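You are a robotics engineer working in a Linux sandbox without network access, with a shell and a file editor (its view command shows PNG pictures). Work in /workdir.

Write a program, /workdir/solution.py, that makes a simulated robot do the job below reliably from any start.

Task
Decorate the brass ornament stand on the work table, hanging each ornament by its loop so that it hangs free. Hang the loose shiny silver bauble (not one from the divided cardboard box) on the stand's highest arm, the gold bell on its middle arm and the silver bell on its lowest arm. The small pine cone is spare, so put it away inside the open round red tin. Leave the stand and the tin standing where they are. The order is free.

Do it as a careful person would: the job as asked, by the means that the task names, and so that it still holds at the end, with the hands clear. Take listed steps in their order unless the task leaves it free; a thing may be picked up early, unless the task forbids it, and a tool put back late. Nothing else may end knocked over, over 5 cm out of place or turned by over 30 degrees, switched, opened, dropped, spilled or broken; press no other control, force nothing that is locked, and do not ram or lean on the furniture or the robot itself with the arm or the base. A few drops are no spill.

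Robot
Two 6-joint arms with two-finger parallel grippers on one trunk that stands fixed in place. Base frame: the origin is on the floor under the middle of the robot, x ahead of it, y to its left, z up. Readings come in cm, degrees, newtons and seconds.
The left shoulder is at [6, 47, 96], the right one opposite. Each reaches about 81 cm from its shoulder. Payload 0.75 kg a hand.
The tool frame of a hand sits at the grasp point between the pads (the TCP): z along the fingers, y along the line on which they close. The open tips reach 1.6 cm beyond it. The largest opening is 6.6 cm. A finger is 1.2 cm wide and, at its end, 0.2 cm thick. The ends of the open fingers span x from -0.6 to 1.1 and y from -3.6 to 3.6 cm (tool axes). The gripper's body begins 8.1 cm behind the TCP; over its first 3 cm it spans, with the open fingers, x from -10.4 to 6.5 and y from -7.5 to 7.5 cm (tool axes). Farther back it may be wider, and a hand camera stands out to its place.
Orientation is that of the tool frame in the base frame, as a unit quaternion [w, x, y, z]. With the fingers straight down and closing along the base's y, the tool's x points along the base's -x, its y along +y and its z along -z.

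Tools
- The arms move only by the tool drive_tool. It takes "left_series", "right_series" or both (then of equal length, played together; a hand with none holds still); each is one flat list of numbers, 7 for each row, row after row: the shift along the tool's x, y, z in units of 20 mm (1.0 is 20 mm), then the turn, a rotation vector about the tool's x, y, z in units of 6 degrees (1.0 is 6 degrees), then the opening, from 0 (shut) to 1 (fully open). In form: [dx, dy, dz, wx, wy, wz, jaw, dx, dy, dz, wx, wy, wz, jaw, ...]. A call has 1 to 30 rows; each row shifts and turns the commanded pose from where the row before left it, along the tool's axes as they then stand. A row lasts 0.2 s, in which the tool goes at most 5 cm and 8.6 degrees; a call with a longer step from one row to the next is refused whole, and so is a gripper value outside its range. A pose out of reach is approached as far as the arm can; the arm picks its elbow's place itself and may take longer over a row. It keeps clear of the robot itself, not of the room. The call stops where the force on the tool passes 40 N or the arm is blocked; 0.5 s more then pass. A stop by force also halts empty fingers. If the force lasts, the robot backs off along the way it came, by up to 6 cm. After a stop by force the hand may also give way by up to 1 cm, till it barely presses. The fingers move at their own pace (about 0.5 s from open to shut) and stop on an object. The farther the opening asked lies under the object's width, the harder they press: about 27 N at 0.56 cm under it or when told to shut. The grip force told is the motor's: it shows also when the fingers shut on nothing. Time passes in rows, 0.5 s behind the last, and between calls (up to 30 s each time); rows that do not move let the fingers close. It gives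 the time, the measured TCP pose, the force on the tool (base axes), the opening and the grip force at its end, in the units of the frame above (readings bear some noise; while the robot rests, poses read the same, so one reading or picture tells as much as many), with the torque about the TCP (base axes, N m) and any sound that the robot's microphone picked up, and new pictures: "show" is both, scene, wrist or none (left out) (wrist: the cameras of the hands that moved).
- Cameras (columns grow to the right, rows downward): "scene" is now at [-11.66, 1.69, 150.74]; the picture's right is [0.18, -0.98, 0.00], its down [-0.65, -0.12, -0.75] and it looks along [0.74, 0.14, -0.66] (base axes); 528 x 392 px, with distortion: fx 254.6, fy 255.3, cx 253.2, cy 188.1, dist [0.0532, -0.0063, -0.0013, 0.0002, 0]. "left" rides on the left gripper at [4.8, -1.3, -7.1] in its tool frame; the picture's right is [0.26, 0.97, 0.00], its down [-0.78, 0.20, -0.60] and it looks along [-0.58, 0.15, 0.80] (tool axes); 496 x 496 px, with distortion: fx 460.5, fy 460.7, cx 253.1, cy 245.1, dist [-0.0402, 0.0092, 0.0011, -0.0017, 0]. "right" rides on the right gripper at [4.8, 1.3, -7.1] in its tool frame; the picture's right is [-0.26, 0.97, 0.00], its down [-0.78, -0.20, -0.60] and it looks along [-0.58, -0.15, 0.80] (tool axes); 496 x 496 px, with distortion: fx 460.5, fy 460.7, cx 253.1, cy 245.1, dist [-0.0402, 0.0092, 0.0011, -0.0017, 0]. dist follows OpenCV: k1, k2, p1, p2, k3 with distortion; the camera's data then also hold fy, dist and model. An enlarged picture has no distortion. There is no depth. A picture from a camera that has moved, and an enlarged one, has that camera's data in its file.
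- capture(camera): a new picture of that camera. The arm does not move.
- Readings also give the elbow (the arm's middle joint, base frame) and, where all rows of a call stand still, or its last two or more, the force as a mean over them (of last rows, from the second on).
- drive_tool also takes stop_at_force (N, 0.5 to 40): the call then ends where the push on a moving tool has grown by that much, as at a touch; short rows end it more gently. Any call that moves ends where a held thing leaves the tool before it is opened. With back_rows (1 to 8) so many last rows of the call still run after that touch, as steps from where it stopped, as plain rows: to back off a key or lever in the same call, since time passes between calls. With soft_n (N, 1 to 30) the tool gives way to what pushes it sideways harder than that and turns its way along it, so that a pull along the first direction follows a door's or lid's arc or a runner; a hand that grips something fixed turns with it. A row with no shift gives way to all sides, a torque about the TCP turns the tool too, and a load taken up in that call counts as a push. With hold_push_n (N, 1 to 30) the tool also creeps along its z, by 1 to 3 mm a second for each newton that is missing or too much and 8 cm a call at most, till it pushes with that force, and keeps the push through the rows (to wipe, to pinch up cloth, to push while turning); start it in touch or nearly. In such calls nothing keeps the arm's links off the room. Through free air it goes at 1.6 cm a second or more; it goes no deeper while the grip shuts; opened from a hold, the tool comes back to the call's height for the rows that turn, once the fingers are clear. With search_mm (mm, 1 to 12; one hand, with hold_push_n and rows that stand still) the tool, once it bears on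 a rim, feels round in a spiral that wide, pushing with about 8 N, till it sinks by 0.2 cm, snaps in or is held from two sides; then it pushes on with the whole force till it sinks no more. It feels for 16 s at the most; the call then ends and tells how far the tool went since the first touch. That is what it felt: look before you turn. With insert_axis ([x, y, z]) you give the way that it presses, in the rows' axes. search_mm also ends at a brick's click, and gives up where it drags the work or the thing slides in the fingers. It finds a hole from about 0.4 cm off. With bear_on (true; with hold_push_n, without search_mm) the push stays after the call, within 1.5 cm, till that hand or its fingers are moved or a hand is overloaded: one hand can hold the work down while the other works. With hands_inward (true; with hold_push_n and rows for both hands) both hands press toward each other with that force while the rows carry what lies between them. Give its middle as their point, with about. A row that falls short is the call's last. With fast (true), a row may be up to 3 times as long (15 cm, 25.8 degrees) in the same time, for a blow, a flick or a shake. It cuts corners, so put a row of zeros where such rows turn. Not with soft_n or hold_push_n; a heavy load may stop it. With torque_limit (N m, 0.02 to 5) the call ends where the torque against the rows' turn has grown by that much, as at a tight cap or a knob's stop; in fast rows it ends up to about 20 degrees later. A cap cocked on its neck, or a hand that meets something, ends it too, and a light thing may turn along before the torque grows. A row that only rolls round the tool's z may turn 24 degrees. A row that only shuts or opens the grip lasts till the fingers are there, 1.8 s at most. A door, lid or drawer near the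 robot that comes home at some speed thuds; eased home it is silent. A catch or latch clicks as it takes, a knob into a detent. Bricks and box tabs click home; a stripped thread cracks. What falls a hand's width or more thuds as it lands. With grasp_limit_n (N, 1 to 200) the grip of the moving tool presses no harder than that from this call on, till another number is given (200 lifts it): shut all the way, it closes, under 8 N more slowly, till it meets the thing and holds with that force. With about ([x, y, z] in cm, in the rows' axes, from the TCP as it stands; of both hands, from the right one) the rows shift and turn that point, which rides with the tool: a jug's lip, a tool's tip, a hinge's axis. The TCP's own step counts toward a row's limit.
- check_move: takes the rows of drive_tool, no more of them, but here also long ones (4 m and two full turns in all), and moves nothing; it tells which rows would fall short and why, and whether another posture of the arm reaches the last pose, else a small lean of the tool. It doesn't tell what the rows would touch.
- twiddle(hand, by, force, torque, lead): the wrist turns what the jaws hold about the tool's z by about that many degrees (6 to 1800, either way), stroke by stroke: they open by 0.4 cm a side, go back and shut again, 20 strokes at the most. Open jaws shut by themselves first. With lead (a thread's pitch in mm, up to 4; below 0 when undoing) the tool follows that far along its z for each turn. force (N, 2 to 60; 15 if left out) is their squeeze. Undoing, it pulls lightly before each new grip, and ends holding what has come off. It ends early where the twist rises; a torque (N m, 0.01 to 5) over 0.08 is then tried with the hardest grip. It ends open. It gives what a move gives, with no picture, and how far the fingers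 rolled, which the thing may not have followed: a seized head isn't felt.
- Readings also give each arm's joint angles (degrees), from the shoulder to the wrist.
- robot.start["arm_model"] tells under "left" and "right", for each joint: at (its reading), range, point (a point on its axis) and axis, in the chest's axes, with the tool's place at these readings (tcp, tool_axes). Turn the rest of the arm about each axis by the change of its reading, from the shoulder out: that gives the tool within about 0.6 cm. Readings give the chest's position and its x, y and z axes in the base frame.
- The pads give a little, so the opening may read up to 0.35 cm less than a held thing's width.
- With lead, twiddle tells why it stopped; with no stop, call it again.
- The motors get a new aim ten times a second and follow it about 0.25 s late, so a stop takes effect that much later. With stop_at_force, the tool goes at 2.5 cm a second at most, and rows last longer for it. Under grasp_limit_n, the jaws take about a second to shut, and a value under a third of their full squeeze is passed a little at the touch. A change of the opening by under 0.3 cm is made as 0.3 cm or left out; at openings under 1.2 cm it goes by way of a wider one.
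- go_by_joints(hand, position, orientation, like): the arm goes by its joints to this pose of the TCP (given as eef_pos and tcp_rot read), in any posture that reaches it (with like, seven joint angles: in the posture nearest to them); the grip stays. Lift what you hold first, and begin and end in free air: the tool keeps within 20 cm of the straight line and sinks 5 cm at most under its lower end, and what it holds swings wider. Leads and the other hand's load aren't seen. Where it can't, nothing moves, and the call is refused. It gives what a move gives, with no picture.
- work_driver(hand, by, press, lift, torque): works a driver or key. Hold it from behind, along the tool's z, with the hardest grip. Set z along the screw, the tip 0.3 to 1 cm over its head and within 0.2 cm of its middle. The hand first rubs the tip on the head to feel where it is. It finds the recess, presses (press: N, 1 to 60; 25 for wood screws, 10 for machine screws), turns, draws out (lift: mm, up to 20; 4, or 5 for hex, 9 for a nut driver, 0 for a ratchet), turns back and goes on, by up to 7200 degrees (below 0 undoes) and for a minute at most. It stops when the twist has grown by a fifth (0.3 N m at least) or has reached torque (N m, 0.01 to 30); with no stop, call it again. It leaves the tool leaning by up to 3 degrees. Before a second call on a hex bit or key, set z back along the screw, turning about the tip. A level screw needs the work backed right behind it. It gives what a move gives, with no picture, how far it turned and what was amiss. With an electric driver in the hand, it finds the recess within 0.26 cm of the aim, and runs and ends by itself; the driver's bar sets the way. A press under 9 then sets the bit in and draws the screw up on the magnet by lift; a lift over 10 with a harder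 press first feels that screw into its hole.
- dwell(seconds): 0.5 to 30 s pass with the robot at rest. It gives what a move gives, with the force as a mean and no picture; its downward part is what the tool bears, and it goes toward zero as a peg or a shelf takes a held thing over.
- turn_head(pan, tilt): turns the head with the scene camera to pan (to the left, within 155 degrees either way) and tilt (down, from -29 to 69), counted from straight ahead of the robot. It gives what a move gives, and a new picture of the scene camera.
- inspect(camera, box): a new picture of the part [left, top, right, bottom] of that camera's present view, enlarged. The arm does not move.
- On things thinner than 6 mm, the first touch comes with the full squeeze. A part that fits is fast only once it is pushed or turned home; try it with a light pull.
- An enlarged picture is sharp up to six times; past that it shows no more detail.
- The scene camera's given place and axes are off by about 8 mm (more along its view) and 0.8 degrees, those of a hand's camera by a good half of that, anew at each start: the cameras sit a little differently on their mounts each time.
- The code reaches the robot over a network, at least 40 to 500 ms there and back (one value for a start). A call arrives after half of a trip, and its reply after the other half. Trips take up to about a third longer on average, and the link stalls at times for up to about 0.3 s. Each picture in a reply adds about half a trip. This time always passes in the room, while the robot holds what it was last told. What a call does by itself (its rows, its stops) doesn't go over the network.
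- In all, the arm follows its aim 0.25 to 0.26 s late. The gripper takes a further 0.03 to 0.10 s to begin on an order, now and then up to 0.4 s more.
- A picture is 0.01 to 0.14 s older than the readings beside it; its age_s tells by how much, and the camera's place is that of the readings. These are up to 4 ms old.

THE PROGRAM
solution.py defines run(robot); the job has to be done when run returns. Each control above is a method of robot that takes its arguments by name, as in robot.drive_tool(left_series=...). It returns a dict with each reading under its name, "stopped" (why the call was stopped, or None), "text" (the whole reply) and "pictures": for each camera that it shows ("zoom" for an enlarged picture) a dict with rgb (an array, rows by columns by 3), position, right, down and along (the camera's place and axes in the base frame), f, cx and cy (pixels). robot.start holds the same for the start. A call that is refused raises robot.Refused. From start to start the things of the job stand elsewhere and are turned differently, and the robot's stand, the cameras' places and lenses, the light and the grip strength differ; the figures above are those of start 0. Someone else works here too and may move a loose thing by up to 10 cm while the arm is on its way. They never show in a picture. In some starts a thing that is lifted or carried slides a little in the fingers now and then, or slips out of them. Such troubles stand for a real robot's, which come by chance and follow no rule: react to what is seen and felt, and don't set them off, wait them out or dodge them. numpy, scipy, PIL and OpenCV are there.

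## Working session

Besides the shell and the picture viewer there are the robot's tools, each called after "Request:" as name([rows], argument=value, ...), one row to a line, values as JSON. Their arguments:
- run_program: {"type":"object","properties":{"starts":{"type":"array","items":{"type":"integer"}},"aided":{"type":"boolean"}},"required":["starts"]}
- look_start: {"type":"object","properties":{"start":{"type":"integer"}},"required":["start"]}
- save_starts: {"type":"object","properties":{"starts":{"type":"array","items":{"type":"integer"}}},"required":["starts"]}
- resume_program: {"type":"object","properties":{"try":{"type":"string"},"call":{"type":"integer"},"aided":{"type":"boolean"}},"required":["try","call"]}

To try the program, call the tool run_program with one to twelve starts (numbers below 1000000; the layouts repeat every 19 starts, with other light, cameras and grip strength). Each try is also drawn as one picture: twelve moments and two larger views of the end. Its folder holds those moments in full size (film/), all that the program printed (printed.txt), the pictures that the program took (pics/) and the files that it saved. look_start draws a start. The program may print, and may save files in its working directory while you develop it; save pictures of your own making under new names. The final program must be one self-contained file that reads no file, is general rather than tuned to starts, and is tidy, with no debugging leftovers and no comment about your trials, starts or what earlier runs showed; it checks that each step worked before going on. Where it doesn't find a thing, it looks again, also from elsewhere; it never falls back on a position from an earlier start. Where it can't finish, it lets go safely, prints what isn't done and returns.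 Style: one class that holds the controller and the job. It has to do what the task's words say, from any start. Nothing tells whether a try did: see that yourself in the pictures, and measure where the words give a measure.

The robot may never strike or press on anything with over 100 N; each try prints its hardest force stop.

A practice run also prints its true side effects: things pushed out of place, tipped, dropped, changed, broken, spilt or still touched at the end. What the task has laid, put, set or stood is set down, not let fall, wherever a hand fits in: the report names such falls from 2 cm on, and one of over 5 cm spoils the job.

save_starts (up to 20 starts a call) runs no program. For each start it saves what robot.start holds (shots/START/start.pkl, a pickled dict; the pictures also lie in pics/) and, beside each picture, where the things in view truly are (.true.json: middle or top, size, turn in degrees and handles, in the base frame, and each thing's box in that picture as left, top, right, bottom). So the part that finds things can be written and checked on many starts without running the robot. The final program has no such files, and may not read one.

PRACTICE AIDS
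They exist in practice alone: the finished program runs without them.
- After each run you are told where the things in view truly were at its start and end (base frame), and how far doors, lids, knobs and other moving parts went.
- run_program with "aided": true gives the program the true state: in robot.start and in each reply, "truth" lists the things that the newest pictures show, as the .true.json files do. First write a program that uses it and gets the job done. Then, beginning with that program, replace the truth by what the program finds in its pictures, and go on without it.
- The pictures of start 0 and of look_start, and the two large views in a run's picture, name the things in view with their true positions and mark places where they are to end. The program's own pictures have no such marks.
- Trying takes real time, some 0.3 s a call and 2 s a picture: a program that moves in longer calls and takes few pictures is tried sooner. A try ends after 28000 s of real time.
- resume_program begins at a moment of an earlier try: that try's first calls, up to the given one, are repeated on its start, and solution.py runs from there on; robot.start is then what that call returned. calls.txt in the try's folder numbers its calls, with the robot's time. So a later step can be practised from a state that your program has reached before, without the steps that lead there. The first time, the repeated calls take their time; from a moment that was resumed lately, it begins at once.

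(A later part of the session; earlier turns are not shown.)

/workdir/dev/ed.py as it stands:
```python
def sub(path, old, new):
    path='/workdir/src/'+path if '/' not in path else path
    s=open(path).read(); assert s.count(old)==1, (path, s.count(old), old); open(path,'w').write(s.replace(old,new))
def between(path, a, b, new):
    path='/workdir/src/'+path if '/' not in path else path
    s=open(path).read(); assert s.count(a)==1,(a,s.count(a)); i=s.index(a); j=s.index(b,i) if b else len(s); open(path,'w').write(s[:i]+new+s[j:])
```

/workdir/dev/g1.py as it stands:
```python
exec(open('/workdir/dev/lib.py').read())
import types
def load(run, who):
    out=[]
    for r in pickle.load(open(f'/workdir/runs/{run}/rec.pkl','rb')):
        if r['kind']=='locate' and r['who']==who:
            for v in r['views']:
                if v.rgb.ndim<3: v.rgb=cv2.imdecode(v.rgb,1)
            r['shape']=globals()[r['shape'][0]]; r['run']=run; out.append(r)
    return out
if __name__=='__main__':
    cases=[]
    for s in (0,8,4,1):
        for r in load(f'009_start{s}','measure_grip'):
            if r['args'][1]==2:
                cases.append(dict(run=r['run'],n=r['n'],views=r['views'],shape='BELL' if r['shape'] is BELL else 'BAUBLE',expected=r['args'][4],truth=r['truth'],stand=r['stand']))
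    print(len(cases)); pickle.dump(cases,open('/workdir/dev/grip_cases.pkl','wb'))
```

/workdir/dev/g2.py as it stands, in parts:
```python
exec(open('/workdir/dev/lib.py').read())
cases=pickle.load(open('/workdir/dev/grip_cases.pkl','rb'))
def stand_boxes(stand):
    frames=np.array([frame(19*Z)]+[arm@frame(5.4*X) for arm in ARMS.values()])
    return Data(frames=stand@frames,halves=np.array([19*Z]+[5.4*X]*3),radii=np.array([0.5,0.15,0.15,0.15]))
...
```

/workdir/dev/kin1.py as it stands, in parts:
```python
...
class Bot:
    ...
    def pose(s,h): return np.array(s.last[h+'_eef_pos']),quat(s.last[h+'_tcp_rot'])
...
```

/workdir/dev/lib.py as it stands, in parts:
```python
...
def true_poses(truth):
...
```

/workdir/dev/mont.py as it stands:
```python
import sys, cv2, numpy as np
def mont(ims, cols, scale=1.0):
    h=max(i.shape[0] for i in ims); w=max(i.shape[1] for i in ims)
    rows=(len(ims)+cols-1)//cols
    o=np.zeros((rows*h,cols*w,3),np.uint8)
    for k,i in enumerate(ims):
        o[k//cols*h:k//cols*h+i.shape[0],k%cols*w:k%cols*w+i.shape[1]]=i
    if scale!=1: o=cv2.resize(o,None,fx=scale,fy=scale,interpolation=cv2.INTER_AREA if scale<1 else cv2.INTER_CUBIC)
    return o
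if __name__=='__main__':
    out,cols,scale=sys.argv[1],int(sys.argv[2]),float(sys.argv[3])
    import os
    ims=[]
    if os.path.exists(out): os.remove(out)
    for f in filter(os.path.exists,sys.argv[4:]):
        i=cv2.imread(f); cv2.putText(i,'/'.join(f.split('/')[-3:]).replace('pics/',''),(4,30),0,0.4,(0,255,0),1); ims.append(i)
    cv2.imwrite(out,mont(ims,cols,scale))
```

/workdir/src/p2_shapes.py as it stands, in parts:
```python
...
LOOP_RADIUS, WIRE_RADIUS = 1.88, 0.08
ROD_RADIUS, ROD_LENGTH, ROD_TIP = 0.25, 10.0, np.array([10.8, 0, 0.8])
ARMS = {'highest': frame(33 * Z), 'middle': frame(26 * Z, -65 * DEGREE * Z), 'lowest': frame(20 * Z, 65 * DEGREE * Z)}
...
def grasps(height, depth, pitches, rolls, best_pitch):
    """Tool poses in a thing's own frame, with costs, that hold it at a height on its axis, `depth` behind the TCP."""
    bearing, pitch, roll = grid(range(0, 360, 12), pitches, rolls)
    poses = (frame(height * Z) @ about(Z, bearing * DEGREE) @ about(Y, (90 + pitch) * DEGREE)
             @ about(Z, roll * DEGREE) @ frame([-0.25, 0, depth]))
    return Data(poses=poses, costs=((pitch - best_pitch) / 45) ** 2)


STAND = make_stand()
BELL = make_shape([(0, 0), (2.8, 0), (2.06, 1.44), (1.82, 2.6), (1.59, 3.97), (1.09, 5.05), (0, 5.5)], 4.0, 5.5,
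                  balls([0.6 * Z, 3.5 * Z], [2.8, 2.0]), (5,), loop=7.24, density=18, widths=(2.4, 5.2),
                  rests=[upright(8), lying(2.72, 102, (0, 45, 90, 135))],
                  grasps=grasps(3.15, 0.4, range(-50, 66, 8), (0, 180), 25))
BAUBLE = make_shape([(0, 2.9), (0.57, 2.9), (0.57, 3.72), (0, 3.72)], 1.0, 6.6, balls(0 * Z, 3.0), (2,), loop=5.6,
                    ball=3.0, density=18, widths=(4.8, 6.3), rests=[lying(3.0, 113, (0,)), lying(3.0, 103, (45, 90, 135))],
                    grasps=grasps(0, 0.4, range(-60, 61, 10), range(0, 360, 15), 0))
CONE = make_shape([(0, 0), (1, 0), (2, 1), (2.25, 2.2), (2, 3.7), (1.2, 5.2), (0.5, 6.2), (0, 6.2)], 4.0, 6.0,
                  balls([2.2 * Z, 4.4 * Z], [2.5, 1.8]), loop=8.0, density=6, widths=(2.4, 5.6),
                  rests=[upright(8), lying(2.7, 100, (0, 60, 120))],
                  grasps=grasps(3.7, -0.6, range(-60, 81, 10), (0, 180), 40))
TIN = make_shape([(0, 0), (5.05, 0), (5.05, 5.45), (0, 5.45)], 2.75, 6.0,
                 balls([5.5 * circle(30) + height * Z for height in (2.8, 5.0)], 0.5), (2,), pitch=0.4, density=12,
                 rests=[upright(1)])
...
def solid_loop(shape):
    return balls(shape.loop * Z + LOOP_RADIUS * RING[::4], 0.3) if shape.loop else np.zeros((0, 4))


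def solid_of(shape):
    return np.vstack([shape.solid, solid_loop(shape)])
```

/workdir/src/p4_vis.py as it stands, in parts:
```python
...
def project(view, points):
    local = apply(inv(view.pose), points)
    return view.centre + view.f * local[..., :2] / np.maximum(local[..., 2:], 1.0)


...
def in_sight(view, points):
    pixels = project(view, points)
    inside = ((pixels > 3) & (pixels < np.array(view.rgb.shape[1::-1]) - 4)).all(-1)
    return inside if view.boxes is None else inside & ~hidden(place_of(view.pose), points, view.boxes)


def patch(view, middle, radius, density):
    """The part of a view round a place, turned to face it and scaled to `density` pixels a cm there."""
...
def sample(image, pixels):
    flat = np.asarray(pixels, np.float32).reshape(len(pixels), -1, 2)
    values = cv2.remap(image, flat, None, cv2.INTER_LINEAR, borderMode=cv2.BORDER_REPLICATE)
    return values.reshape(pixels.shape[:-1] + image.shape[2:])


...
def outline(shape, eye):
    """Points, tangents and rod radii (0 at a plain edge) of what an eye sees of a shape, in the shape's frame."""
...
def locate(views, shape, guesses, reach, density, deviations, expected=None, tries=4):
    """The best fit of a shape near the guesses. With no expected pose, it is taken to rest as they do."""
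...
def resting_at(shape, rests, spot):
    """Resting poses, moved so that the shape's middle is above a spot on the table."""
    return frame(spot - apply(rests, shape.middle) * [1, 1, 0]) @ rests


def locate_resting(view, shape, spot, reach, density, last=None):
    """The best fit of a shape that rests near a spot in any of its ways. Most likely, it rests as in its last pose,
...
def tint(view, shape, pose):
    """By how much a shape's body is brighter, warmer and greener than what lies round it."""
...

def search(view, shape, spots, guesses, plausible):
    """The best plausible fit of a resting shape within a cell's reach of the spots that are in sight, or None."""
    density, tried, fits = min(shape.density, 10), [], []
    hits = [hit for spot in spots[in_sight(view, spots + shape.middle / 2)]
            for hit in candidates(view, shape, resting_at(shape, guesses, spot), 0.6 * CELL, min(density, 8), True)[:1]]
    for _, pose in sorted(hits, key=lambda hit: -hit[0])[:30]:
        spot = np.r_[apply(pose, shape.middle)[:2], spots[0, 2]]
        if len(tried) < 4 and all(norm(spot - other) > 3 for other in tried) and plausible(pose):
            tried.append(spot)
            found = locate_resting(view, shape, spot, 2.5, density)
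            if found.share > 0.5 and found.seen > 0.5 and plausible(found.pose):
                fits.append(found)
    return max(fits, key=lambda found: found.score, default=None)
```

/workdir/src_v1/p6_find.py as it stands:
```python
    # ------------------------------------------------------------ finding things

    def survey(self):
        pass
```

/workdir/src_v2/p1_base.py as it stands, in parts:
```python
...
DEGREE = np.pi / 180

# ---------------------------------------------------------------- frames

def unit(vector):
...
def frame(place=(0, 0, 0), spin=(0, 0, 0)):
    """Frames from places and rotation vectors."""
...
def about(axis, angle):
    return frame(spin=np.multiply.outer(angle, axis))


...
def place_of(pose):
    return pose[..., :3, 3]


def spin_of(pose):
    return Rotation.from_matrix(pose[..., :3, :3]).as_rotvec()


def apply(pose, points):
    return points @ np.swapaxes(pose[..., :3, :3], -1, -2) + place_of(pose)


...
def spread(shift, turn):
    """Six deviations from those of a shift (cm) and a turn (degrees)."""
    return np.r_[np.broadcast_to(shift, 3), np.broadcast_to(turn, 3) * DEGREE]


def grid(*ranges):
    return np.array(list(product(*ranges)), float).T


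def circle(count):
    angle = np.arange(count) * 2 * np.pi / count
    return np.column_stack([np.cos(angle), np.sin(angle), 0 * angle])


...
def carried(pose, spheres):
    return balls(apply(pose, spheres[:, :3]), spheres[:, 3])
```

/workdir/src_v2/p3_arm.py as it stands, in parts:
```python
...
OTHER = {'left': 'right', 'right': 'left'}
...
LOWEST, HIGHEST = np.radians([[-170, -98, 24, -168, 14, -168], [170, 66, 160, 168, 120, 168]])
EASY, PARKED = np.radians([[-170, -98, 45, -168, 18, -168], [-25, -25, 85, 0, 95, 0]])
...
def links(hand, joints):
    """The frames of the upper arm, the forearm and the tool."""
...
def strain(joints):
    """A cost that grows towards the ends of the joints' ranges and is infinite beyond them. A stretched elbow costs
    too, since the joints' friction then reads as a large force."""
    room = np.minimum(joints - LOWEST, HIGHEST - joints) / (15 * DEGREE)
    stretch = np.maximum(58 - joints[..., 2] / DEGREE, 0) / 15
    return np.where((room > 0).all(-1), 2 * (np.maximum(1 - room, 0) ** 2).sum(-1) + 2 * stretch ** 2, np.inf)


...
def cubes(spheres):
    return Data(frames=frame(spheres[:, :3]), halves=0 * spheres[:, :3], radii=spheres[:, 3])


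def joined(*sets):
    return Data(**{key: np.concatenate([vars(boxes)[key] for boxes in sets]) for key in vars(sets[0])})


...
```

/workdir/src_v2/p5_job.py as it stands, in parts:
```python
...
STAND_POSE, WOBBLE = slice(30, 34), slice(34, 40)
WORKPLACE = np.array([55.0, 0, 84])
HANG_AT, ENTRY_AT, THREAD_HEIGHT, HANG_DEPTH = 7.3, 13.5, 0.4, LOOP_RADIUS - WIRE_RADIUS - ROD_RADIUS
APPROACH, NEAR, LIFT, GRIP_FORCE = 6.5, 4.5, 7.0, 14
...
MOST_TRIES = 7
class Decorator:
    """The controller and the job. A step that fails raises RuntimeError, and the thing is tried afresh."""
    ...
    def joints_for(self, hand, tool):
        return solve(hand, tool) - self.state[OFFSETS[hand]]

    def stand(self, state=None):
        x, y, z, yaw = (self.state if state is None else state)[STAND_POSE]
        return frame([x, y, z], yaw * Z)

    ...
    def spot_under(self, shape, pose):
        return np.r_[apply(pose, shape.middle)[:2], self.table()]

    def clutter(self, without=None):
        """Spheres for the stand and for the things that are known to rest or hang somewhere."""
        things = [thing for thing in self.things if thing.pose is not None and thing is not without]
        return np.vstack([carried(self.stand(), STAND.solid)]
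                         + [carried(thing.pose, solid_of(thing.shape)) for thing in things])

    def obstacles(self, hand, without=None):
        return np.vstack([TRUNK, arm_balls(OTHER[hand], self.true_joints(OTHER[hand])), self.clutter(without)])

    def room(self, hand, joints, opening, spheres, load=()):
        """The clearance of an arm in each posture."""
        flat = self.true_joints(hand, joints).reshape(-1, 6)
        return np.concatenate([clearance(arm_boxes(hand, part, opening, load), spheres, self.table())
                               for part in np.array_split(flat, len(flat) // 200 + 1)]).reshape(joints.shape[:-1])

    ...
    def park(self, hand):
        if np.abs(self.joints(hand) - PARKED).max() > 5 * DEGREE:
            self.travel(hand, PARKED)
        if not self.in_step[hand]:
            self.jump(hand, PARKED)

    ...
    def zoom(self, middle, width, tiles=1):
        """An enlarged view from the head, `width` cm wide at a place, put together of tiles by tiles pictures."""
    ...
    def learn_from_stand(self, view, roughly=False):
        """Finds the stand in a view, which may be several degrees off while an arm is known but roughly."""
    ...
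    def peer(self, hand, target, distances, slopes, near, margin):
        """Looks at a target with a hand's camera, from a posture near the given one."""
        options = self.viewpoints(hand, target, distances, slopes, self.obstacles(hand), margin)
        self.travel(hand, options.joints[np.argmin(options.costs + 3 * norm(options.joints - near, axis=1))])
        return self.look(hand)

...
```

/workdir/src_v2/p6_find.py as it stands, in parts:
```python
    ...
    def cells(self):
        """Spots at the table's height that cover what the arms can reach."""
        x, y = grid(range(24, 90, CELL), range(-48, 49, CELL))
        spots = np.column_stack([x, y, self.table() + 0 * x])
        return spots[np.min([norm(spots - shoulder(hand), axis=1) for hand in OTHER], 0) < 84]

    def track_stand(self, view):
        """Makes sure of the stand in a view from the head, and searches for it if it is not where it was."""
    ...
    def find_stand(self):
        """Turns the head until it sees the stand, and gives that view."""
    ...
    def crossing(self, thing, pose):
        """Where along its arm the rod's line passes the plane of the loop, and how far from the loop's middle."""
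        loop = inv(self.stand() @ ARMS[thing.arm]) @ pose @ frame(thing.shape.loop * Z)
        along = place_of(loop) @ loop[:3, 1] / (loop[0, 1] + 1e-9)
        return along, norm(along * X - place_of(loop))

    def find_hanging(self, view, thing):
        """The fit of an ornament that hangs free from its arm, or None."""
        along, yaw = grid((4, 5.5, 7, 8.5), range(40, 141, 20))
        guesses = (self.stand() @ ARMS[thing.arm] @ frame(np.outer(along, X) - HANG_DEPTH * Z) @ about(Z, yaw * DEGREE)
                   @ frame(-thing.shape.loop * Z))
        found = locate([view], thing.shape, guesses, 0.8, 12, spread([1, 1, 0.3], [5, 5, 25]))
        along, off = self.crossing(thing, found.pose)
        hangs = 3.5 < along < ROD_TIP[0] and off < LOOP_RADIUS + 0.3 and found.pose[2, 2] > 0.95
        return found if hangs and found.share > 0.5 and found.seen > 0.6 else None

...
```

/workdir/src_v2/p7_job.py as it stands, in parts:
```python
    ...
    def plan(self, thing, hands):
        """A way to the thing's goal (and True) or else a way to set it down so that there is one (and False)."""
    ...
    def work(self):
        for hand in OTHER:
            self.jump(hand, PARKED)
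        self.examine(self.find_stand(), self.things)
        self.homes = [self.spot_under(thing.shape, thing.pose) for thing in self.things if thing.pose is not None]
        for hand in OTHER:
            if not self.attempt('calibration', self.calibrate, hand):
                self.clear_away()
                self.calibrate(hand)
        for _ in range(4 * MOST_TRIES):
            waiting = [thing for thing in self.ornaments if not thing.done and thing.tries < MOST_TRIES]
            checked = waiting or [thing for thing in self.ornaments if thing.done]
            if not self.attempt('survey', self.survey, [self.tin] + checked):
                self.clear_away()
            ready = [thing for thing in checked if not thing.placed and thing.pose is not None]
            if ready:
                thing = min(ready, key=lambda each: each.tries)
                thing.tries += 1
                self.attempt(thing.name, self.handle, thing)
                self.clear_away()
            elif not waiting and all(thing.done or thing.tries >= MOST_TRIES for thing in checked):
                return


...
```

View /workdir/v/a.jpg

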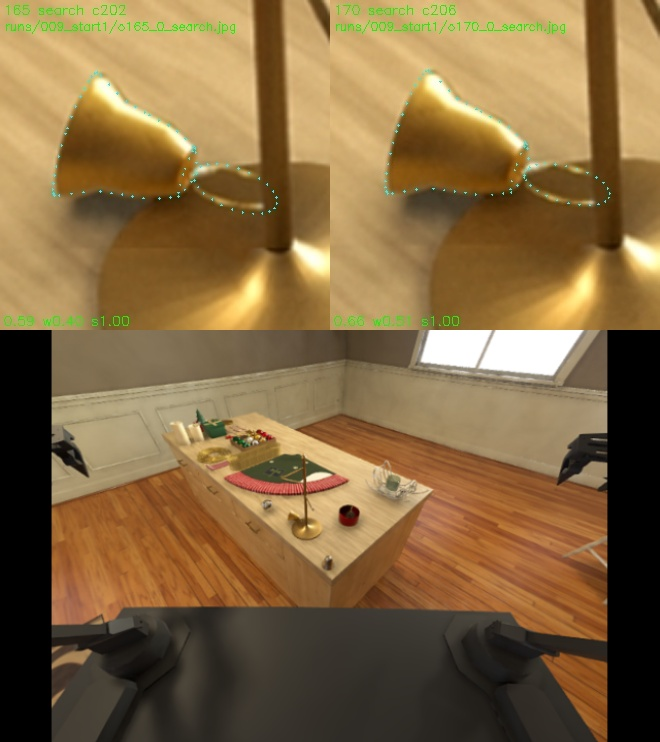

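```bash
cd /workdir; python3 - <<'EOF'
import sys; sys.path.insert(0,'/workdir/dev')
from ed import *
sub('p1_base.py','''# ---------------------------------------------------------------- frames
''','''def altered(data, **changes):
    return Data(**{**vars(data), **changes})


# ---------------------------------------------------------------- frames
''')
EOF
cat > dev/h1.py <<'EOF'
__name__='x'
exec(open('/workdir/dev/g2.py').read()); exec(open('/workdir/dev/g1.py').read())
S={'gold bell':(BELL,'middle'),'silver bauble':(BAUBLE,'highest'),'silver bell':(BELL,'lowest')}
HD=LOOP_RADIUS - WIRE_RADIUS - ROD_RADIUS
for s in sys.argv[1:]:
    R=[r for r in load(s,'search') if r['shape'] is TIN and r['views'][0].camera=='scene']; last=None
    for r in R[1:]:
        v=r['views'][0]; T=r['truth']; corr=r['stand']@inv(T['stand']); up={n:T[n][2,3]>84 for n in S}
        if up==last: continue
        last=up; out=''
        for n,(shape,arm) in S.items():
            hung=[cubes(carried(corr@T[m],S[m][0].solid)) for m in S if up[m] and m!=n]
            w=altered(v,boxes=joined(v.boxes,stand_boxes(r['stand']),*hung))
            along, yaw = grid((4, 5.5, 7, 8.5), range(40, 141, 20))
            g=(r['stand'] @ ARMS[arm] @ frame(np.outer(along, X) - HD * Z) @ about(Z, yaw * DEGREE) @ frame(-shape.loop * Z))
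            f=locate([w], shape, g, 0.8, 12, spread([1, 1, 0.3], [5, 5, 25]))
            L=apply(inv(r['stand']@ARMS[arm])@f.pose,shape.loop*Z)
            out+=' | %s %.2f w%.2f s%.2f %s'%('UP' if up[n] else '--',f.share,f.wire_share,f.seen,L.round(1))
        print(s[-1],out)
EOF
time timeout 550 python3 dev/h1.py 009_start{0,8,4,1} | sed -E 's/  +/ /g; s/0\././g'
```

```text
0 | -- .33 w.74 s1.00 [ 6.7 1.7 -1.6] | -- .39 w.52 s.94 [ 9.7 .9 -1.6] | -- .20 w.15 s.92 [ 6.4 -.7 -1.6]
0 | UP .64 w.60 s.95 [ 7.4 -.3 -1.7] | -- .48 w.56 s.92 [1.4 -.1 -2. ] | -- .17 w.10 s.92 [ 7. -.3 -1.5]
0 | UP .64 w.63 s.93 [ 7.5 -.4 -1.7] | -- .44 w.58 s.95 [ 9.4 .3 -1.7] | UP .71 w.69 s.90 [ 6.9 .1 -1.6]
0 | UP .65 w.67 s.06 [ 7.4 .1 -1.6] | UP .68 w.58 s.97 [ 7.2 .2 -1.4] | UP .74 w.77 s.91 [ 6.9 .1 -1.6]
8 | -- .50 w.36 s.87 [ 8.7 -2.2 -1.4] | -- .51 w.43 s1.00 [ 7.5 1.2 -2.3] | -- .21 w.14 s.98 [ 9.5 -.2 -1.6]
8 | UP .76 w.76 s.97 [ 7.4 -.1 -1.4] | -- .52 w.47 s1.00 [ 7.4 1.3 -2.3] | -- .19 w.18 s.98 [ 8.1 . -1.5]
8 | UP .76 w.68 s.96 [ 7.5 -.1 -1.5] | -- .47 w.32 s.97 [ 5. .7 -1.6] | UP .76 w.79 s.94 [ 7.5 .7 -1.5]
8 | UP .50 w.59 s.05 [ 7.6 -.6 -1.6] | UP .73 w.67 s.92 [ 6.3 -.2 -1.7] | UP .76 w.79 s.95 [ 7.5 .7 -1.5]
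4 | -- .37 w.72 s1.00 [ 5.7 1.5 -1.5] | -- .44 w.37 s1.00 [ 3.1 2.1 -2.2] | -- .25 w.19 s.94 [ 8.1 -.6 -1.6]
4 | UP .72 w.64 s.94 [ 7.2 -.1 -1.6] | -- .55 w.46 s.94 [ 8.2 .4 -1.5] | -- .23 w.20 s.94 [ 8.1 -.6 -1.6]
4 | UP .74 w.63 s.95 [ 7.3 -.1 -1.6] | -- .59 w.60 s1.00 [ 9.2 .8 -1.8] | UP .74 w.79 s.93 [ 7.4 .2 -1.6]
4 | UP .42 w.48 s.07 [ 7.6 -.2 -1.5] | UP .72 w.67 s.94 [ 6.8 -. -1.6] | UP .73 w.75 s.94 [ 7.4 .2 -1.5]
1 | -- .43 w.14 s.91 [ 8.1 -2. -1.5] | -- .38 w.18 s.94 [ 5. .5 -1.6] | -- .21 w.17 s.89 [ 6.8 .3 -1.5]
real	0m25.700s
user	0m23.571s
sys	0m0.680s
```

```bash
cd /workdir; grep -h find_hanging runs/009_start*/log.txt | sed -E 's/  +/ /g' | cut -c1-80; cat dev/mock2.py
```

```text
 146.6 c53 locate 37 find_hanging BELL share 0.63 wire 0.57 seen 1.00 n 1 d [ 1.
 339.8 c129 locate 73 find_hanging BELL share 0.68 wire 0.66 seen 1.00 n 1 d [-2
 508.0 c199 locate 105 find_hanging BAUBLE share 0.67 wire 0.56 seen 1.00 n 1 d 
 508.0 c203 locate 108 find_hanging BELL share 0.55 wire 0.52 seen 1.00 n 1 d [ 
 508.0 c203 locate 109 find_hanging BAUBLE share 0.65 wire 0.46 seen 1.00 n 1 d 
 508.0 c203 locate 110 find_hanging BELL share 0.70 wire 0.71 seen 1.00 n 1 d [-
 180.9 c63 locate 41 find_hanging BELL share 0.72 wire 0.65 seen 1.00 n 1 d [ 1.
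 404.4 c145 locate 77 find_hanging BELL share 0.72 wire 0.78 seen 1.00 n 1 d [-3
 552.1 c199 locate 101 find_hanging BAUBLE share 0.70 wire 0.65 seen 1.00 n 1 d 
 552.1 c203 locate 104 find_hanging BELL share 0.52 wire 0.36 seen 1.00 n 1 d [ 
 552.1 c203 locate 105 find_hanging BAUBLE share 0.70 wire 0.67 seen 1.00 n 1 d 
 552.1 c203 locate 106 find_hanging BELL share 0.73 wire 0.77 seen 1.00 n 1 d [-
 176.0 c62 locate 42 find_hanging BELL share 0.75 wire 0.75 seen 1.00 n 1 d [ 1.
 374.6 c133 locate 78 find_hanging BELL share 0.76 wire 0.79 seen 1.00 n 1 d [-3
 582.3 c214 locate 123 find_hanging BAUBLE share 0.73 wire 0.71 seen 1.00 n 1 d 
 621.3 c228 locate 140 find_hanging BELL share 0.63 wire 0.57 seen 1.00 n 1 d [ 
 621.3 c228 locate 141 find_hanging BAUBLE share 0.72 wire 0.70 seen 1.00 n 1 d 
 621.3 c228 locate 142 find_hanging BELL share 0.76 wire 0.80 seen 1.00 n 1 d [-
 621.3 c232 locate 147 find_hanging BELL share 0.62 wire 0.51 seen 1.00 n 1 d [ 
 621.3 c232 locate 148 find_hanging BAUBLE share 0.72 wire 0.70 seen 1.00 n 1 d 
 621.3 c232 locate 149 find_hanging BELL share 0.76 wire 0.80 seen 1.00 n 1 d [-
"""kinematic mock with a fake locate, to test logic and planning"""
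import sys,pickle,json,time,os,numpy as np,runpy
from scipy.spatial.transform import Rotation as Rot
os.makedirs('/tmp/mock',exist_ok=True); os.chdir('/tmp/mock')
G={}; exec(compile(open('/workdir/solution.py').read(),'solution.py','exec'),G); D=G['Data']; frame=G['frame']; inv=np.linalg.inv
class Mock:
    class Refused(Exception): pass
    def __init__(s,n):
        s.start=pickle.load(open(f'/workdir/shots/{n}/start.pkl','rb')); s.truth=json.load(open(f'/workdir/shots/{n}/pics/000_scene.true.json'))['things']
        L=json.load(open('/workdir/dev/layouts.json'))[str(n)]; s.start['truth']=L
        s.T={h:frame(s.start[h+'_eef_pos'],Rot.from_quat(np.roll(s.start[h+'_tcp_rot'],-1)).as_rotvec()) for h in('left','right')}; s.w=dict(left=6.6,right=6.6); s.n=s.t=s.pics=0
    def reply(s):
        r=dict(s.start); r.pop('truth'); r['pictures']=dict(r['pictures'],zoom=r['pictures']['scene']); s.n+=1; r['clock']=s.t
        for h,T in s.T.items():
            r[h+'_eef_pos']=list(T[:3,3]); r[h+'_tcp_rot']=list(np.roll(Rot.from_matrix(T[:3,:3]).as_quat(),1)); r[h+'_gripper_width']=s.w[h]
        return r
    def go_by_joints(s,hand,position,orientation,like): s.T[hand]=frame(position,Rot.from_quat(np.roll(orientation,-1)).as_rotvec()); s.t+=3; return s.reply()
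    def drive_tool(s,**k):
        for h in s.T:
            if h+'_series' in k:
                a=np.array(k[h+'_series']).reshape(-1,7); assert 1<=len(a)<=30; s.t+=len(a)*.2+.7
                for r in a:
                    assert np.linalg.norm(r[:3])<=2.5 and np.linalg.norm(r[3:6])*6<=8.6 and 0<=r[6]<=1,r
                    s.T[h]=s.T[h]@frame(r[:3]*2,np.radians(r[3:6]*6))
                j=G['_J'][0]; near=min((t for t in j.ornaments if t.pose is not None),key=lambda t:np.linalg.norm(t.pose[:3,3]-s.T[h][:3,3]),default=None)
                if a[-1,6]>0: s.w[h]=a[-1,6]*6.6
                elif not j.held[h]: s.w[h]=np.mean(near.shape.widths)
        return s.reply()
    def inspect(s,**k): s.pics+=1; return s.reply()
    capture=inspect
    def __getattr__(s,n): return lambda **k: s.reply()
def fake(views,shape,guesses,reach,density,dev,expected=None,tries=4):
    pose=guesses[0] if expected is None else expected
    pts=G['apply'](pose,G['outline'](shape,G['apply'](inv(pose),views[0].pose[:3,3]))[0]); seen=G['in_sight'](views[0],pts).mean()
    G['log']('  seen %.2f'%seen,sys._getframe(1).f_code.co_name,len(views))
    return D(pose=pose,covariance=np.eye(6)*1e-4,shape=shape,share=.8,wire_share=.8,seen=seen if views[0].camera!='scene' else 1,score=.8)
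G['locate']=fake
G['locate_resting']=lambda view,shape,spot,*a: fake([view],shape,[min((t.pose for t in G['_J'][0].things if t.pose is not None),key=lambda p:np.linalg.norm(G['apply'](p,shape.middle)[:2]-spot[:2]))],0,0,0)
def find_stand(self):
    T=self.truth; S=T['stand']; self.state[G['STAND_POSE']]=[*S[:3,3],G['spin_of'](S)[2]]; self.stand_found=True
    for t in self.things: t.pose=T[t.name]
    exec(os.environ.get('SETUP',''),G,dict(j=self))
def survey(self,things):
    for t in self.things:
        if t.placed: t.done=True
Dc=G['Decorator']; Dc.survey=survey; Dc.find_stand=find_stand; Dc.examine=lambda *a:[]; Dc.track_stand=lambda *a:True
if __name__=='__main__':
    for n in sys.argv[1:]:
        m=Mock(int(n)); t=time.time(); G['log']('=====',n); G['run'](m); print('mock',n,'calls',m.n,'pics',m.pics,'sim s',round(m.t),'cpu',round(time.time()-t,1),[t.name for t in G['_J'][0].ornaments if not t.done],flush=True)
```

```bash
cd /workdir; python3 - <<'EOF'
import sys; sys.path.insert(0,'/workdir/dev')
from ed import *
sub('p4_vis.py','''def search(view, shape, spots, guesses, plausible):
    """The best plausible fit of a resting shape within a cell's reach of the spots that are in sight, or None."""
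''','''def is_filled(view, tin):
    """Whether something that is not red shows in the opening of the tin."""
    points = apply(tin, np.vstack([radius * circle(round(12 * radius)) for radius in np.arange(0.5, 4.6, 0.5)]) + 5.4 * Z)
    part = patch(view, apply(tin, TIN.middle), TIN.size + 1, 8)
    return np.mean(in_sight(view, points) & (sample(part.tones, project(part, points))[:, 2] > -0.15)) > 0.08


def search(view, shape, spots, guesses, plausible):
    """The best plausible fit of a resting shape within a cell's reach of the spots that are in sight, or None."""
''')
between('p6_find.py','    def find_hanging(',None,'''    def screens(self, thing):
        """Boxes for the stand and for the other things that hang on it."""
        hung = [cubes(carried(other.pose, other.shape.solid)) for other in self.ornaments
                if other.arm and other.placed and other is not thing]
        return joined(altered(STAND.boxes, frames=self.stand() @ STAND.boxes.frames), *hung)

    def screened(self, view, thing):
        return altered(view, boxes=joined(view.boxes, self.screens(thing)))

    def find_hanging(self, view, thing):
        """The fit of an ornament that hangs free from its arm, or None."""
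        along, yaw = grid((4, 5.5, 7, 8.5), range(40, 141, 20))
        guesses = (self.stand() @ ARMS[thing.arm] @ frame(np.outer(along, X) - HANG_DEPTH * Z) @ about(Z, yaw * DEGREE)
                   @ frame(-thing.shape.loop * Z))
        found = locate([view], thing.shape, guesses, 0.8, 12, spread([1, 1, 0.3], [5, 5, 25]))
        along, off = self.crossing(thing, found.pose)
        hangs = 3.5 < along < ROD_TIP[0] and off < LOOP_RADIUS + 0.3 and found.pose[2, 2] > 0.95
        return found if hangs and found.share > 0.55 and found.seen > 0.55 else None

    def confirm(self, view, thing):
        """Whether a view shows a thing where it was left, or the cone in the tin; notes its pose and if it is done."""
        shape, found = thing.shape, None
        if thing.placed and thing.arm:
            found = self.find_hanging(view, thing)
        elif thing.pose is not None and not thing.placed:
            found = locate_resting(view, shape, self.spot_under(shape, thing.pose), 2.5, min(shape.density, 10),
                                   thing.pose)
            found = found if found.share > 0.52 and found.seen > 0.5 and has_tint(view, thing, found.pose) else None
        if not found and shape is CONE and self.tin.pose is not None and is_filled(view, self.tin.pose):
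            found, thing.placed = self.tin, True
        if found:
            thing.pose, thing.done = found.pose, thing.placed
        return bool(found)

    def seek(self, view, thing, others, least):
        """Whether a thing is found on the table, away from the others, with more than the least share of its outline."""
        shape, best = thing.shape, None
        taken = [apply(other.pose, other.shape.middle) for other in others]

        def plausible(pose):
            return all(norm(apply(pose, shape.middle) - middle) > 3.5 for middle in taken) and has_tint(view, thing, pose)

        for guesses in [shape.rests[0]] + [rests[::3] for rests in shape.rests[1:]]:
            found = search(view, shape, self.cells(), guesses, plausible)
            if found and found.share > least and (not best or found.score > best.score):
                best = found
            if best and best.share > 0.62:
                break
        if best:
            thing.pose, thing.placed, thing.done = best.pose, False, False
        return bool(best)

    def examine(self, view, things, last=False):
        """Notes where the things are in a view, and gives those that it does not show. All are first sought where they
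        were, so that none is mistaken for another. The last view is searched for all, and more leniently."""
        views = {thing.name: self.screened(view, thing) for thing in things}
        missing = [thing for thing in things if not self.confirm(views[thing.name], thing)]
        for thing in missing[:]:
            others = [other for other in self.things if other.pose is not None and all(other is not each for each in missing)]
            covered = thing.placed and in_sight(views[thing.name], apply(thing.pose, solid_of(thing.shape)[:, :3])).mean() < 0.7
            if (last or not covered) and self.seek(views[thing.name], thing, others, 0.5 if last else 0.57):
                missing = [each for each in missing if each is not thing]
        return missing

    def survey(self, things):
        """Looks for things from the head and then, for those that are still missing, from the hands."""
        overview = self.zoom(WORKPLACE, 100, 2)
        self.track_stand(overview)
        missing = self.examine(overview, things)
        for hand, target, slopes in [('left', [0, 10, 14], (20, 30, 40)), ('right', [0, -12, 5], (40, 50, 60)),
                                     ('left', [14, 14, 5], (40, 50, 60)), ('right', [14, -10, 5], (40, 50, 60))]:
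            if missing:
                view = self.peer(hand, place_of(self.stand()) + target, (34, 40), slopes, PARKED, 4)
                self.learn_from_stand(view)
                missing = self.examine(view, missing)
                self.park(hand)
        for thing in self.examine(overview, missing, last=True):
            thing.tries += MOST_TRIES // 2 + 1
            thing.done = False
            if not thing.placed:
                thing.pose = None
''')
sub('p4_vis.py','''def is_filled(''','''def has_tint(view, thing, pose):
    colour = tint(view, thing.shape, pose)
    return np.all((thing.tints[0] < colour) & (colour < thing.tints[1]))


def is_filled(''')
sub('p7_job.py','self.examine(self.find_stand(), self.things)','self.examine(self.find_stand(), self.things, last=True)')
EOF
python3 - <<'EOF'
import json,numpy as np
L=json.load(open('/workdir/dev/layouts.json'))
print(L.keys())
for k in ('0','1'):
    print([(o['name'],o.get('centre',o.get('top')),o.get('size'),o.get('yaw')) for o in L[k] if 'table' in o['name'] or 'skirt' in o['name']])
print([o['name'] for o in L['0']])
EOF
```

```text
dict_keys(['0', '1', '2', '3', '4', '5', '6', '7', '8', '9', '10', '11', '12', '13', '14', '15', '16', '17', '18'])
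[]
[]
['shiny silver bauble', 'top arm of the stand', 'gold bell ornament', 'middle arm of the stand', 'silver bell ornament', 'low arm of the stand', 'pine cone ornament', 'round tin']
```

```bash
cd /workdir; python3 - <<'EOF'
import sys; sys.path.insert(0,'/workdir/dev')
from ed import *
between('p6_find.py','        for thing in missing[:]:','        return missing\n','''        for thing in missing[:]:
            others = [other for other in self.things if other.pose is not None and other not in missing]
            marks = apply(thing.pose, solid_of(thing.shape)[:, :3]) if thing.placed and not last else None
            if marks is None or in_sight(views[thing.name], marks).mean() > 0.7:
                if self.seek(views[thing.name], thing, others, 0.5 if last else 0.57):
                    missing.remove(thing)
''')
EOF
cat > dev/mc.py <<'EOF'
# planner Monte Carlo: python3 dev/mc.py mode count seed
import sys,pickle,json,time,glob,numpy as np
exec(''.join(open(f).read() for f in sorted(glob.glob('/workdir/src/p[1-7]*.py'))))
src=open('/workdir/dev/lib.py').read(); exec(src[src.index('NAMES='):])
np.set_printoptions(linewidth=200,suppress=True,precision=1)
LAY=json.load(open('/workdir/dev/layouts.json'))
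start=pickle.load(open('/workdir/shots/0/start.pkl','rb'))
def make(n):
    j=Decorator(Data(start=start)); T=true_poses(LAY[str(n)]); S=T['stand']; j.state[STAND_POSE]=[*S[:3,3],spin_of(S)[2]]
    for t in j.things: t.pose=T[t.name]
    j.homes=[j.spot_under(t.shape,t.pose) for t in j.things]
    for h in OTHER:
        P=links(h,PARKED)[2]; j.reading[h+'_eef_pos']=place_of(P); j.reading[h+'_tcp_rot']=np.roll(Rotation.from_matrix(P[:3,:3]).as_quat(),1)
    return j
def put(j,t):
    t.pose=j.stand()@ARMS[t.arm]@frame([HANG_AT,0,-HANG_DEPTH],np.pi/2*Z)@frame(-t.shape.loop*Z) if t.arm else j.tin.pose
    t.placed=t.done=True
def case(mode,seed):
    R=np.random.default_rng(seed); n=seed%19; j=make(n); k=(seed//19)%4; t=j.ornaments[k]
    for o in j.ornaments[:k]: put(j,o)
    if mode=='plain': return j,t,n
    home=j.spot_under(t.shape,t.pose); pole=place_of(j.stand())
    goal=np.r_[(apply(j.stand()@ARMS[t.arm],13*X) if t.arm else place_of(j.tin.pose))[:2],home[2]]
    for _ in range(500):
        a=R.uniform(0,2*np.pi); d=np.array([np.cos(a),np.sin(a),0])
        if mode=='moved':
            P=frame(d*R.uniform(4,10))@t.pose
        else:
            s=home+(goal-home)*R.uniform(0,1)+d*R.uniform(0,7); rests=t.shape.rests[R.integers(2) if t.shape.ball else 1]
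            P=resting_at(t.shape,about(Z,R.uniform(0,7))@rests[R.integers(len(rests))][None],s)[0]
        c=carried(P,solid_of(t.shape)); O=j.clutter(t); m=apply(P,t.shape.middle)-pole
        if m@[-.707,.707,0]<11 and m@[-.707,-.707,0]<25 and (norm(c[:,None,:3]-O[:,:3],axis=-1)-c[:,3:]-O[:,3]).min()>(1 if mode=='moved' else -.3) and norm(apply(P,t.shape.middle)[:2]-place_of(j.tin.pose)[:2])>7: break
    t.pose=P; return j,t,n
def solve_case(j,t):
    steps=''
    for step in range(3):
        try: p,final=j.plan(t,OTHER)
        except RuntimeError: return steps+'X',None
        steps+='%s%.0f '%(p.hand[0],p.cost)
        if final: return steps,p
        t.pose=frame(-0.3*Z)@p.goal
    return steps+'X',None
if __name__=='__main__':
    mode=sys.argv[1]; a,b=int(sys.argv[2]),int(sys.argv[3]); res={}; t0=time.time()
    for seed in range(a,b):
        j,t,n=case(mode,seed); P=t.pose; c=time.time(); s,p=solve_case(j,t)
        res.setdefault(t.name,[]).append(s)
        if 'X' in s: print(seed,t.name,s,apply(P,t.shape.middle),'rel',apply(P,t.shape.middle)[:2]-place_of(j.stand())[:2],'axis',P[:3,2],'%.0fs'%(time.time()-c),flush=True)
    for k,v in res.items(): print(k,'|'.join(x.strip() for x in v))
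    print('cpu',round(time.time()-t0))
EOF
export OMP_NUM_THREADS=1; (timeout 550 python3 dev/mc.py plain 0 76 > /tmp/a.txt &  timeout 550 python3 dev/mc.py moved 0 76 > /tmp/b.txt; wait); cat /tmp/a.txt /tmp/b.txt
```

```text
gold bell l4|l12|l6|l4|l10|l4|l4|l6|l6|l4|l8|l6|l5|l4|l8|l5|l4|l6|l6
silver bauble l9|l15|l15|l9|l11|l9|l9|l15|l15|l9|l15|l15|l11|l9|l15|l11|l9|l15|l15
silver bell l14|l5|l7|r4|r10|l6|r5|l6|l6|l7|r5|l5|l5|r4|l4|l9|r7|l5|l4
pine cone r5|r17|r4|r4|r4|r4|r4|r6|r7|r4|r4|r4|r4|r4|r5|r4|r4|r4|r4
cpu 101
4 gold bell X [71.3 13.4 80. ] rel [14.1 11.3] axis [0. 0. 1.] 3s
7 gold bell X [74.  20.1 80. ] rel [13.2 14.4] axis [0. 0. 1.] 2s
21 silver bauble X [77.  20.  78.6] rel [16.2 14.3] axis [ 0.7  0.7 -0.4] 6s
27 silver bauble X [73.7 21.9 78.6] rel [12.8 16.2] axis [ 0.7  0.7 -0.4] 9s
28 silver bauble X [74.  13.  78.6] rel [20.3 14.4] axis [ 0.7  0.7 -0.4] 10s
29 silver bauble X [82.2 29.6 78.6] rel [21.4 24. ] axis [ 0.7  0.7 -0.4] 4s
31 silver bauble X [75.7 21.4 78.6] rel [18.4 19.3] axis [ 0.7  0.7 -0.4] 8s
33 silver bauble X [80.2 24.4 78.6] rel [19.3 18.8] axis [ 0.7  0.7 -0.4] 4s
34 silver bauble X [81.3 24.2 78.6] rel [24. 22.] axis [ 0.7  0.7 -0.4] 8s
35 silver bauble X [77.3 16.6 78.6] rel [23.6 18.1] axis [ 0.7  0.7 -0.4] 10s
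36 silver bauble X [78.3 33.2 78.6] rel [17.4 27.6] axis [ 0.7  0.7 -0.4] 6s
37 silver bauble X [73.3 19.8 78.6] rel [12.4 14.2] axis [ 0.7  0.7 -0.4] 6s
46 silver bell X [50.1 -1.1 80. ] rel [-10.7  -6.8] axis [0. 0. 1.] 2s
gold bell l4|l5|l11|l15|X|l4|l4|X|l10|l9|l22 l12|l6|l10|l10|l13|l4|l4|l9|l5
silver bauble l8|l9|X|l6|l16|l9|l9|l9|X|X|X|l12|X|l9|X|X|X|X|X
silver bell r11|l4|l8|r14|r7|l4|r4|r10|X|l5|r5|l4|r5|r11|l4|r14|r4|r16|l6
pine cone r5|r18|r4|r4|r4|r4|r4|r6|r8|r4|r4|r4|r4|r4|r16 r12|r4|r4|r4|r4
cpu 163
```

```bash
cd /workdir; python3 - <<'EOF'
import pickle
s=pickle.load(open('/workdir/shots/0/start.pkl','rb'))
m=s['arm_model']['left']
print(type(m), m.keys() if isinstance(m,dict) else '')
for j in (m['joints'] if isinstance(m,dict) and 'joints' in m else m): print(j if not isinstance(j,dict) else (j.get('range'),j.get('at')))
EOF
cat > dev/mc2.py <<'EOF'
__name__='x'
exec(open('/workdir/dev/mc.py').read())
mode=sys.argv[1]
for seed in map(int,sys.argv[2:]):
    j,t,n=case(mode,seed); shape=t.shape; out=''
    for hand in OTHER:
        tools=t.pose@shape.grasps.poses; stages=[tools@frame(-APPROACH*Z),tools,frame(LIFT*Z)@tools]
        q=np.stack([j.joints_for(hand,s) for s in stages],1); Q=np.degrees(q)
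        spheres=np.vstack([j.obstacles(hand,t),carried(t.pose,solid_loop(shape)-[0,0,0,.5])])
        reach=(Q[...,2]>12).all(1)
        if not reach.any(): continue
        k=np.where(reach)[0]; room=j.room(hand,q[k],6.6,spheres).min(1); k=k[room>0.3]; room=room[room>.3]
        ok=np.isfinite(strain(q[k])).all(1)
        out+=' | %s reach %d clear %d lim %d'%(hand[0],reach.sum(),len(k),ok.sum())
        if len(k) and not ok.any():
            ex=np.maximum(np.maximum(np.degrees(LOWEST)-Q[k],Q[k]-np.degrees(HIGHEST)),0).max(1); b=np.argmin(ex.sum(1)); out+=' excess %s q %s'%(ex[b].round(),Q[k[b],1].round())
    m=apply(t.pose,shape.middle); print(seed,t.name[-6:],m[:2],'r%.0f'%norm(m[:2]-[6,47]),out)
EOF
python3 dev/mc2.py moved 4 7 21 27 28 29 31 33 34 35 36 37 46 | sed -E 's/  +/ /g; s/\.([] ])/\1/g'
```

```text
<class 'dict'> dict_keys(['at', 'range', 'point', 'axis', 'slides', 'tcp', 'tool_axes'])
at
range
point
axis
slides
tcp
tool_axes
4 d bell [71.3 13.4] r73 | l reach 87 clear 5 lim 0 excess [0 2 0 0 0 0] q [ 31 68 47 -68 16 76]
7 d bell [74 20.1] r73 | l reach 95 clear 0 lim 0
21 bauble [77 20] r76 | l reach 509 clear 2 lim 0 excess [ 0 10 0 0 0 0] q [ 18 76 32 49 19 -55]
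27 bauble [73.7 21.9] r72 | l reach 1287 clear 5 lim 1
28 bauble [74 13] r76 | l reach 432 clear 3 lim 0 excess [0 8 0 0 5 0] q [ 25 74 34 36 13 -39]
29 bauble [82.2 29.6] r78 | l reach 144 clear 0 lim 0
31 bauble [75.7 21.4] r74 | l reach 855 clear 6 lim 0 excess [0 3 0 0 0 0] q [ 17 69 46 70 16 -77]
33 bauble [80.2 24.4] r78 | l reach 216 clear 0 lim 0
34 bauble [81.3 24.2] r79 | l reach 24 clear 0 lim 0
35 bauble [77.3 16.6] r78 | l reach 226 clear 0 lim 0
36 bauble [78.3 33.2] r74 | l reach 1038 clear 14 lim 0 excess [0 0 0 0 0 0] q [ 8 66 50 64 14 -76]
37 bauble [73.3 19.8] r73 | l reach 1193 clear 3 lim 0 excess [0 0 0 0 1 0] q [ 19 64 55 90 13 -96]
46 r bell [50.1 -1.1] r65 | l reach 263 clear 0 lim 0 | r reach 296 clear 0 lim 0
```

```bash
cd /workdir; python3 - <<'EOF'
import pickle
s=pickle.load(open('/workdir/shots/0/start.pkl','rb'))
m=s['arm_model']['left']
print(m['range']); print(m['at'])
EOF
ls dev; ls v | head -60 | tr '\n' ' '
```

```text
[[-175.0, 175.0], [-104.0, 70.0], [0.0, 0.0], [2.0, 178.0], [-175.0, 175.0], [-105.0, 126.0], [-175.0, 175.0]]
[-45.19, -13.49, 0.0, 86.69, -0.17, 108.38, -45.22]
an2.py
ba1.py
build.sh
collect.py
common.py
dog.py
ed.py
exp1.py
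exp2.py
exp3.py
g1.py
g2.py
g3.py
g4.py
g5.py
g6.py
g7.py
grip_cases.pkl
h1.py
head.py
hooks.py
kin0.py
kin1.py
layouts.json
lg.sh
lib.py
mc.py
mc2.py
mock.py
mock2.py
mont.py
s1.py
s2.py
s3.py
s4.py
s5.py
s6.py
t1.py
t2.py
t3.py
t4.py
t5.py
t6.py
t7.py
t8.py
truthsurvey.py
u1.py
u2.py
u3.py
vis.py
a.jpg a.png b.png g_0_032_0.jpg g_0_032_1.jpg g_0_034_0.jpg g_0_034_1.jpg g_0_046_0.jpg g_0_046_1.jpg g_0_049_0.jpg g_0_049_1.jpg g_0_052_0.jpg g_0_052_1.jpg g_0_055_0.jpg g_0_055_1.jpg g_0_067_0.jpg g_0_067_1.jpg g_0_069_0.jpg g_0_069_1.jpg g_0_098_0.jpg g_0_098_1.jpg g_0_100_0.jpg g_0_100_1.jpg g_0_102_0.jpg g_1_032_0.jpg g_1_032_1.jpg g_1_034_0.jpg g_1_034_1.jpg g_1_036_0.jpg g_1_036_1.jpg g_1_039_0.jpg g_1_039_1.jpg g_1_042_0.jpg g_1_042_1.jpg g_1_045_0.jpg g_1_045_1.jpg g_1_048_0.jpg g_1_048_1.jpg g_1_089_0.jpg g_1_089_1.jpg g_4_032_0.jpg g_4_032_1.jpg g_4_035_0.jpg g_4_035_1.jpg g_4_038_0.jpg g_4_038_1.jpg g_4_050_0.jpg g_4_050_1.jpg g_4_053_0.jpg g_4_053_1.jpg g_4_056_0.jpg g_4_056_1.jpg g_4_059_0.jpg g_4_059_1.jpg g_4_071_0.jpg g_4_071_1.jpg g_4_073_0.jpg g_4_073_1.jpg g_4_096_0.jpg g_4_096_1.jpg 
```

```bash
cd /workdir; export OMP_NUM_THREADS=1; (timeout 560 python3 dev/mc.py drop 0 38 > /tmp/a.txt &  timeout 560 python3 dev/mc.py drop 38 76 > /tmp/b.txt; wait); cat /tmp/a.txt /tmp/b.txt | sed -E 's/  +/ /g; s/\.([] ])/\1/g'
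```

```text
0 gold bell X [57.1 14.2 77.9] rel [ 3.3 15.6] axis [-0.9 0.3 -0.2] 4s
1 gold bell X [64.5 17.8 77.9] rel [ 3.6 12.2] axis [-0 -1 -0.2] 3s
2 gold bell X [64.7 24.9 77.9] rel [ 3.9 19.3] axis [ 0.5 0.8 -0.2] 3s
3 gold bell X [57.1 12.2 77.9] rel [ 3.3 13.7] axis [ 0.9 -0.3 -0.2] 4s
4 gold bell X [69.6 12.7 77.9] rel [12.3 10.6] axis [-0.6 -0.8 -0.2] 4s
5 gold bell X [59.4 7.7 77.9] rel [5.6 9.2] axis [ 0.9 -0.3 -0.2] 4s
6 gold bell X [52 7.9 77.9] rel [ 1.7 12.9] axis [ 0.8 -0.5 -0.2] 6s
7 gold bell X [69.1 15.7 77.9] rel [ 8.3 10 ] axis [ 0.4 -0.9 -0.2] 2s
8 gold bell X [64.3 19.9 77.9] rel [ 3.4 14.3] axis [ 0.7 0.7 -0.2] 3s
9 gold bell X [61 9.1 77.9] rel [ 7.2 10.5] axis [ 0.4 0.9 -0.2] 3s
10 gold bell X [71.7 18.2 77.9] rel [10.9 12.6] axis [ 0.1 1 -0.2] 2s
11 gold bell X [68.5 22.9 77.9] rel [ 7.6 17.2] axis [-0.2 -1 -0.2] 3s
12 gold bell X [61.7 15.8 77.9] rel [ 4.4 13.6] axis [-0.1 1 -0.2] 3s
13 gold bell X [54.6 8 77.9] rel [ 4.3 13 ] axis [ 1 0.1 -0.2] 3s
14 gold bell X [69.2 14.9 77.9] rel [8.4 9.2] axis [ 1 0.1 -0.2] 2s
15 gold bell X [60.9 12.7 77.9] rel [ 3.7 10.6] axis [-0.9 -0.3 -0.2] 5s
16 gold bell X [57.5 11.6 77.9] rel [ 3.7 13 ] axis [ 0.6 0.7 -0.2] 4s
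17 gold bell X [68.1 17.7 77.9] rel [ 7.2 12 ] axis [-0.2 1 -0.2] 3s
18 gold bell X [63.7 19.6 77.9] rel [ 2.8 13.9] axis [-0.6 -0.8 -0.2] 3s
31 silver bauble X [74.3 20.4 78.6] rel [17 18.3] axis [ 0.9 -0.3 -0.4] 9s
gold bell X|X|X|X|X|X|X|X|X|X|X|X|X|X|X|X|X|X|X
silver bauble l9|l8|l16|l6|l8|l5|l8|l5|l8|l5|l13|l4|X|l4|l13|l7|l5|l8|l7
cpu 83
38 silver bell X [34.5 -5.8 77.9] rel [-19.2 -4.4] axis [ 0.5 -0.9 -0.2] 7s
39 silver bell X [46.5 1 77.9] rel [-14.4 -4.7] axis [-0.2 1 -0.2] 5s
40 silver bell X [47.6 -6.3 77.9] rel [-13.2 -12 ] axis [-0.4 -0.9 -0.2] 3s
41 silver bell X [41.8 -6.7 77.9] rel [-11.9 -5.3] axis [ 1 -0.1 -0.2] 9s
42 silver bell X [ 45.4 -10.4 77.9] rel [-11.8 -12.6] axis [-0.2 1 -0.2] 3s
43 silver bell X [38.6 -7.3 77.9] rel [-15.2 -5.8] axis [-1 0 -0.2] 6s
44 silver bell X [38.1 -7.8 77.9] rel [-12.1 -2.8] axis [ 0.9 -0.3 -0.2] 6s
45 silver bell X [42.5 -2.3 77.9] rel [-18.3 -7.9] axis [ 0.8 -0.6 -0.2] 4s
46 silver bell X [47.8 -0.3 77.9] rel [-13.1 -6 ] axis [ 0.9 -0.3 -0.2] 3s
47 silver bell X [38.4 -8.8 77.9] rel [-15.3 -7.4] axis [ 0.3 -0.9 -0.2] 6s
48 silver bell X [45.4 1.7 77.9] rel [-15.5 -3.9] axis [ 0.2 0.9 -0.2] 7s
49 silver bell X [45.8 3.1 77.9] rel [-15.1 -2.6] axis [ 1 0 -0.2] 5s
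50 silver bell X [45.4 -6.2 77.9] rel [-11.8 -8.4] axis [ 0.6 0.8 -0.2] 6s
51 silver bell X [ 37.9 -10.4 77.9] rel [-12.4 -5.4] axis [ 0 1 -0.2] 9s
52 silver bell X [44.8 -1.4 77.9] rel [-16.1 -7.1] axis [ 0.7 0.7 -0.2] 5s
53 silver bell X [46.6 -2.3 77.9] rel [-10.6 -4.4] axis [ 0.1 1 -0.2] 4s
54 silver bell X [40.4 -5.6 77.9] rel [-13.4 -4.1] axis [-0.8 0.6 -0.2] 8s
55 silver bell X [49 -0.2 77.9] rel [-11.8 -5.8] axis [-0.4 0.9 -0.2] 4s
56 silver bell X [45 -6.1 77.9] rel [-15.8 -11.7] axis [-0.7 -0.7 -0.2] 4s
58 pine cone X [55.1 -9.2 78 ] rel [ -5.8 -14.9] axis [ 0.5 -0.8 -0.2] 10s
59 pine cone X [47.5 -4.2 78 ] rel [-13.3 -9.9] axis [-0.7 0.7 -0.2] 41s
61 pine cone X [ 45.5 -15.9 78 ] rel [-11.8 -18.1] axis [ 1 0.2 -0.2] 59s
62 pine cone X [ 43.8 -15.6 78 ] rel [-10 -14.2] axis [ 0.8 0.6 -0.2] 34s
63 pine cone X [ 36.1 -19.8 78 ] rel [-14.2 -14.8] axis [ 0.1 -1 -0.2] 82s
65 pine cone X [ 59.6 -11.3 78 ] rel [ -1.3 -16.9] axis [-0.3 -0.9 -0.2] 6s
67 pine cone X [ 46.3 -13.7 78 ] rel [-14.6 -19.4] axis [ 0.3 0.9 -0.2] 56s
69 pine cone X [ 51.7 -22.5 78 ] rel [ -5.6 -24.6] axis [ 0.7 0.7 -0.2] 46s
```

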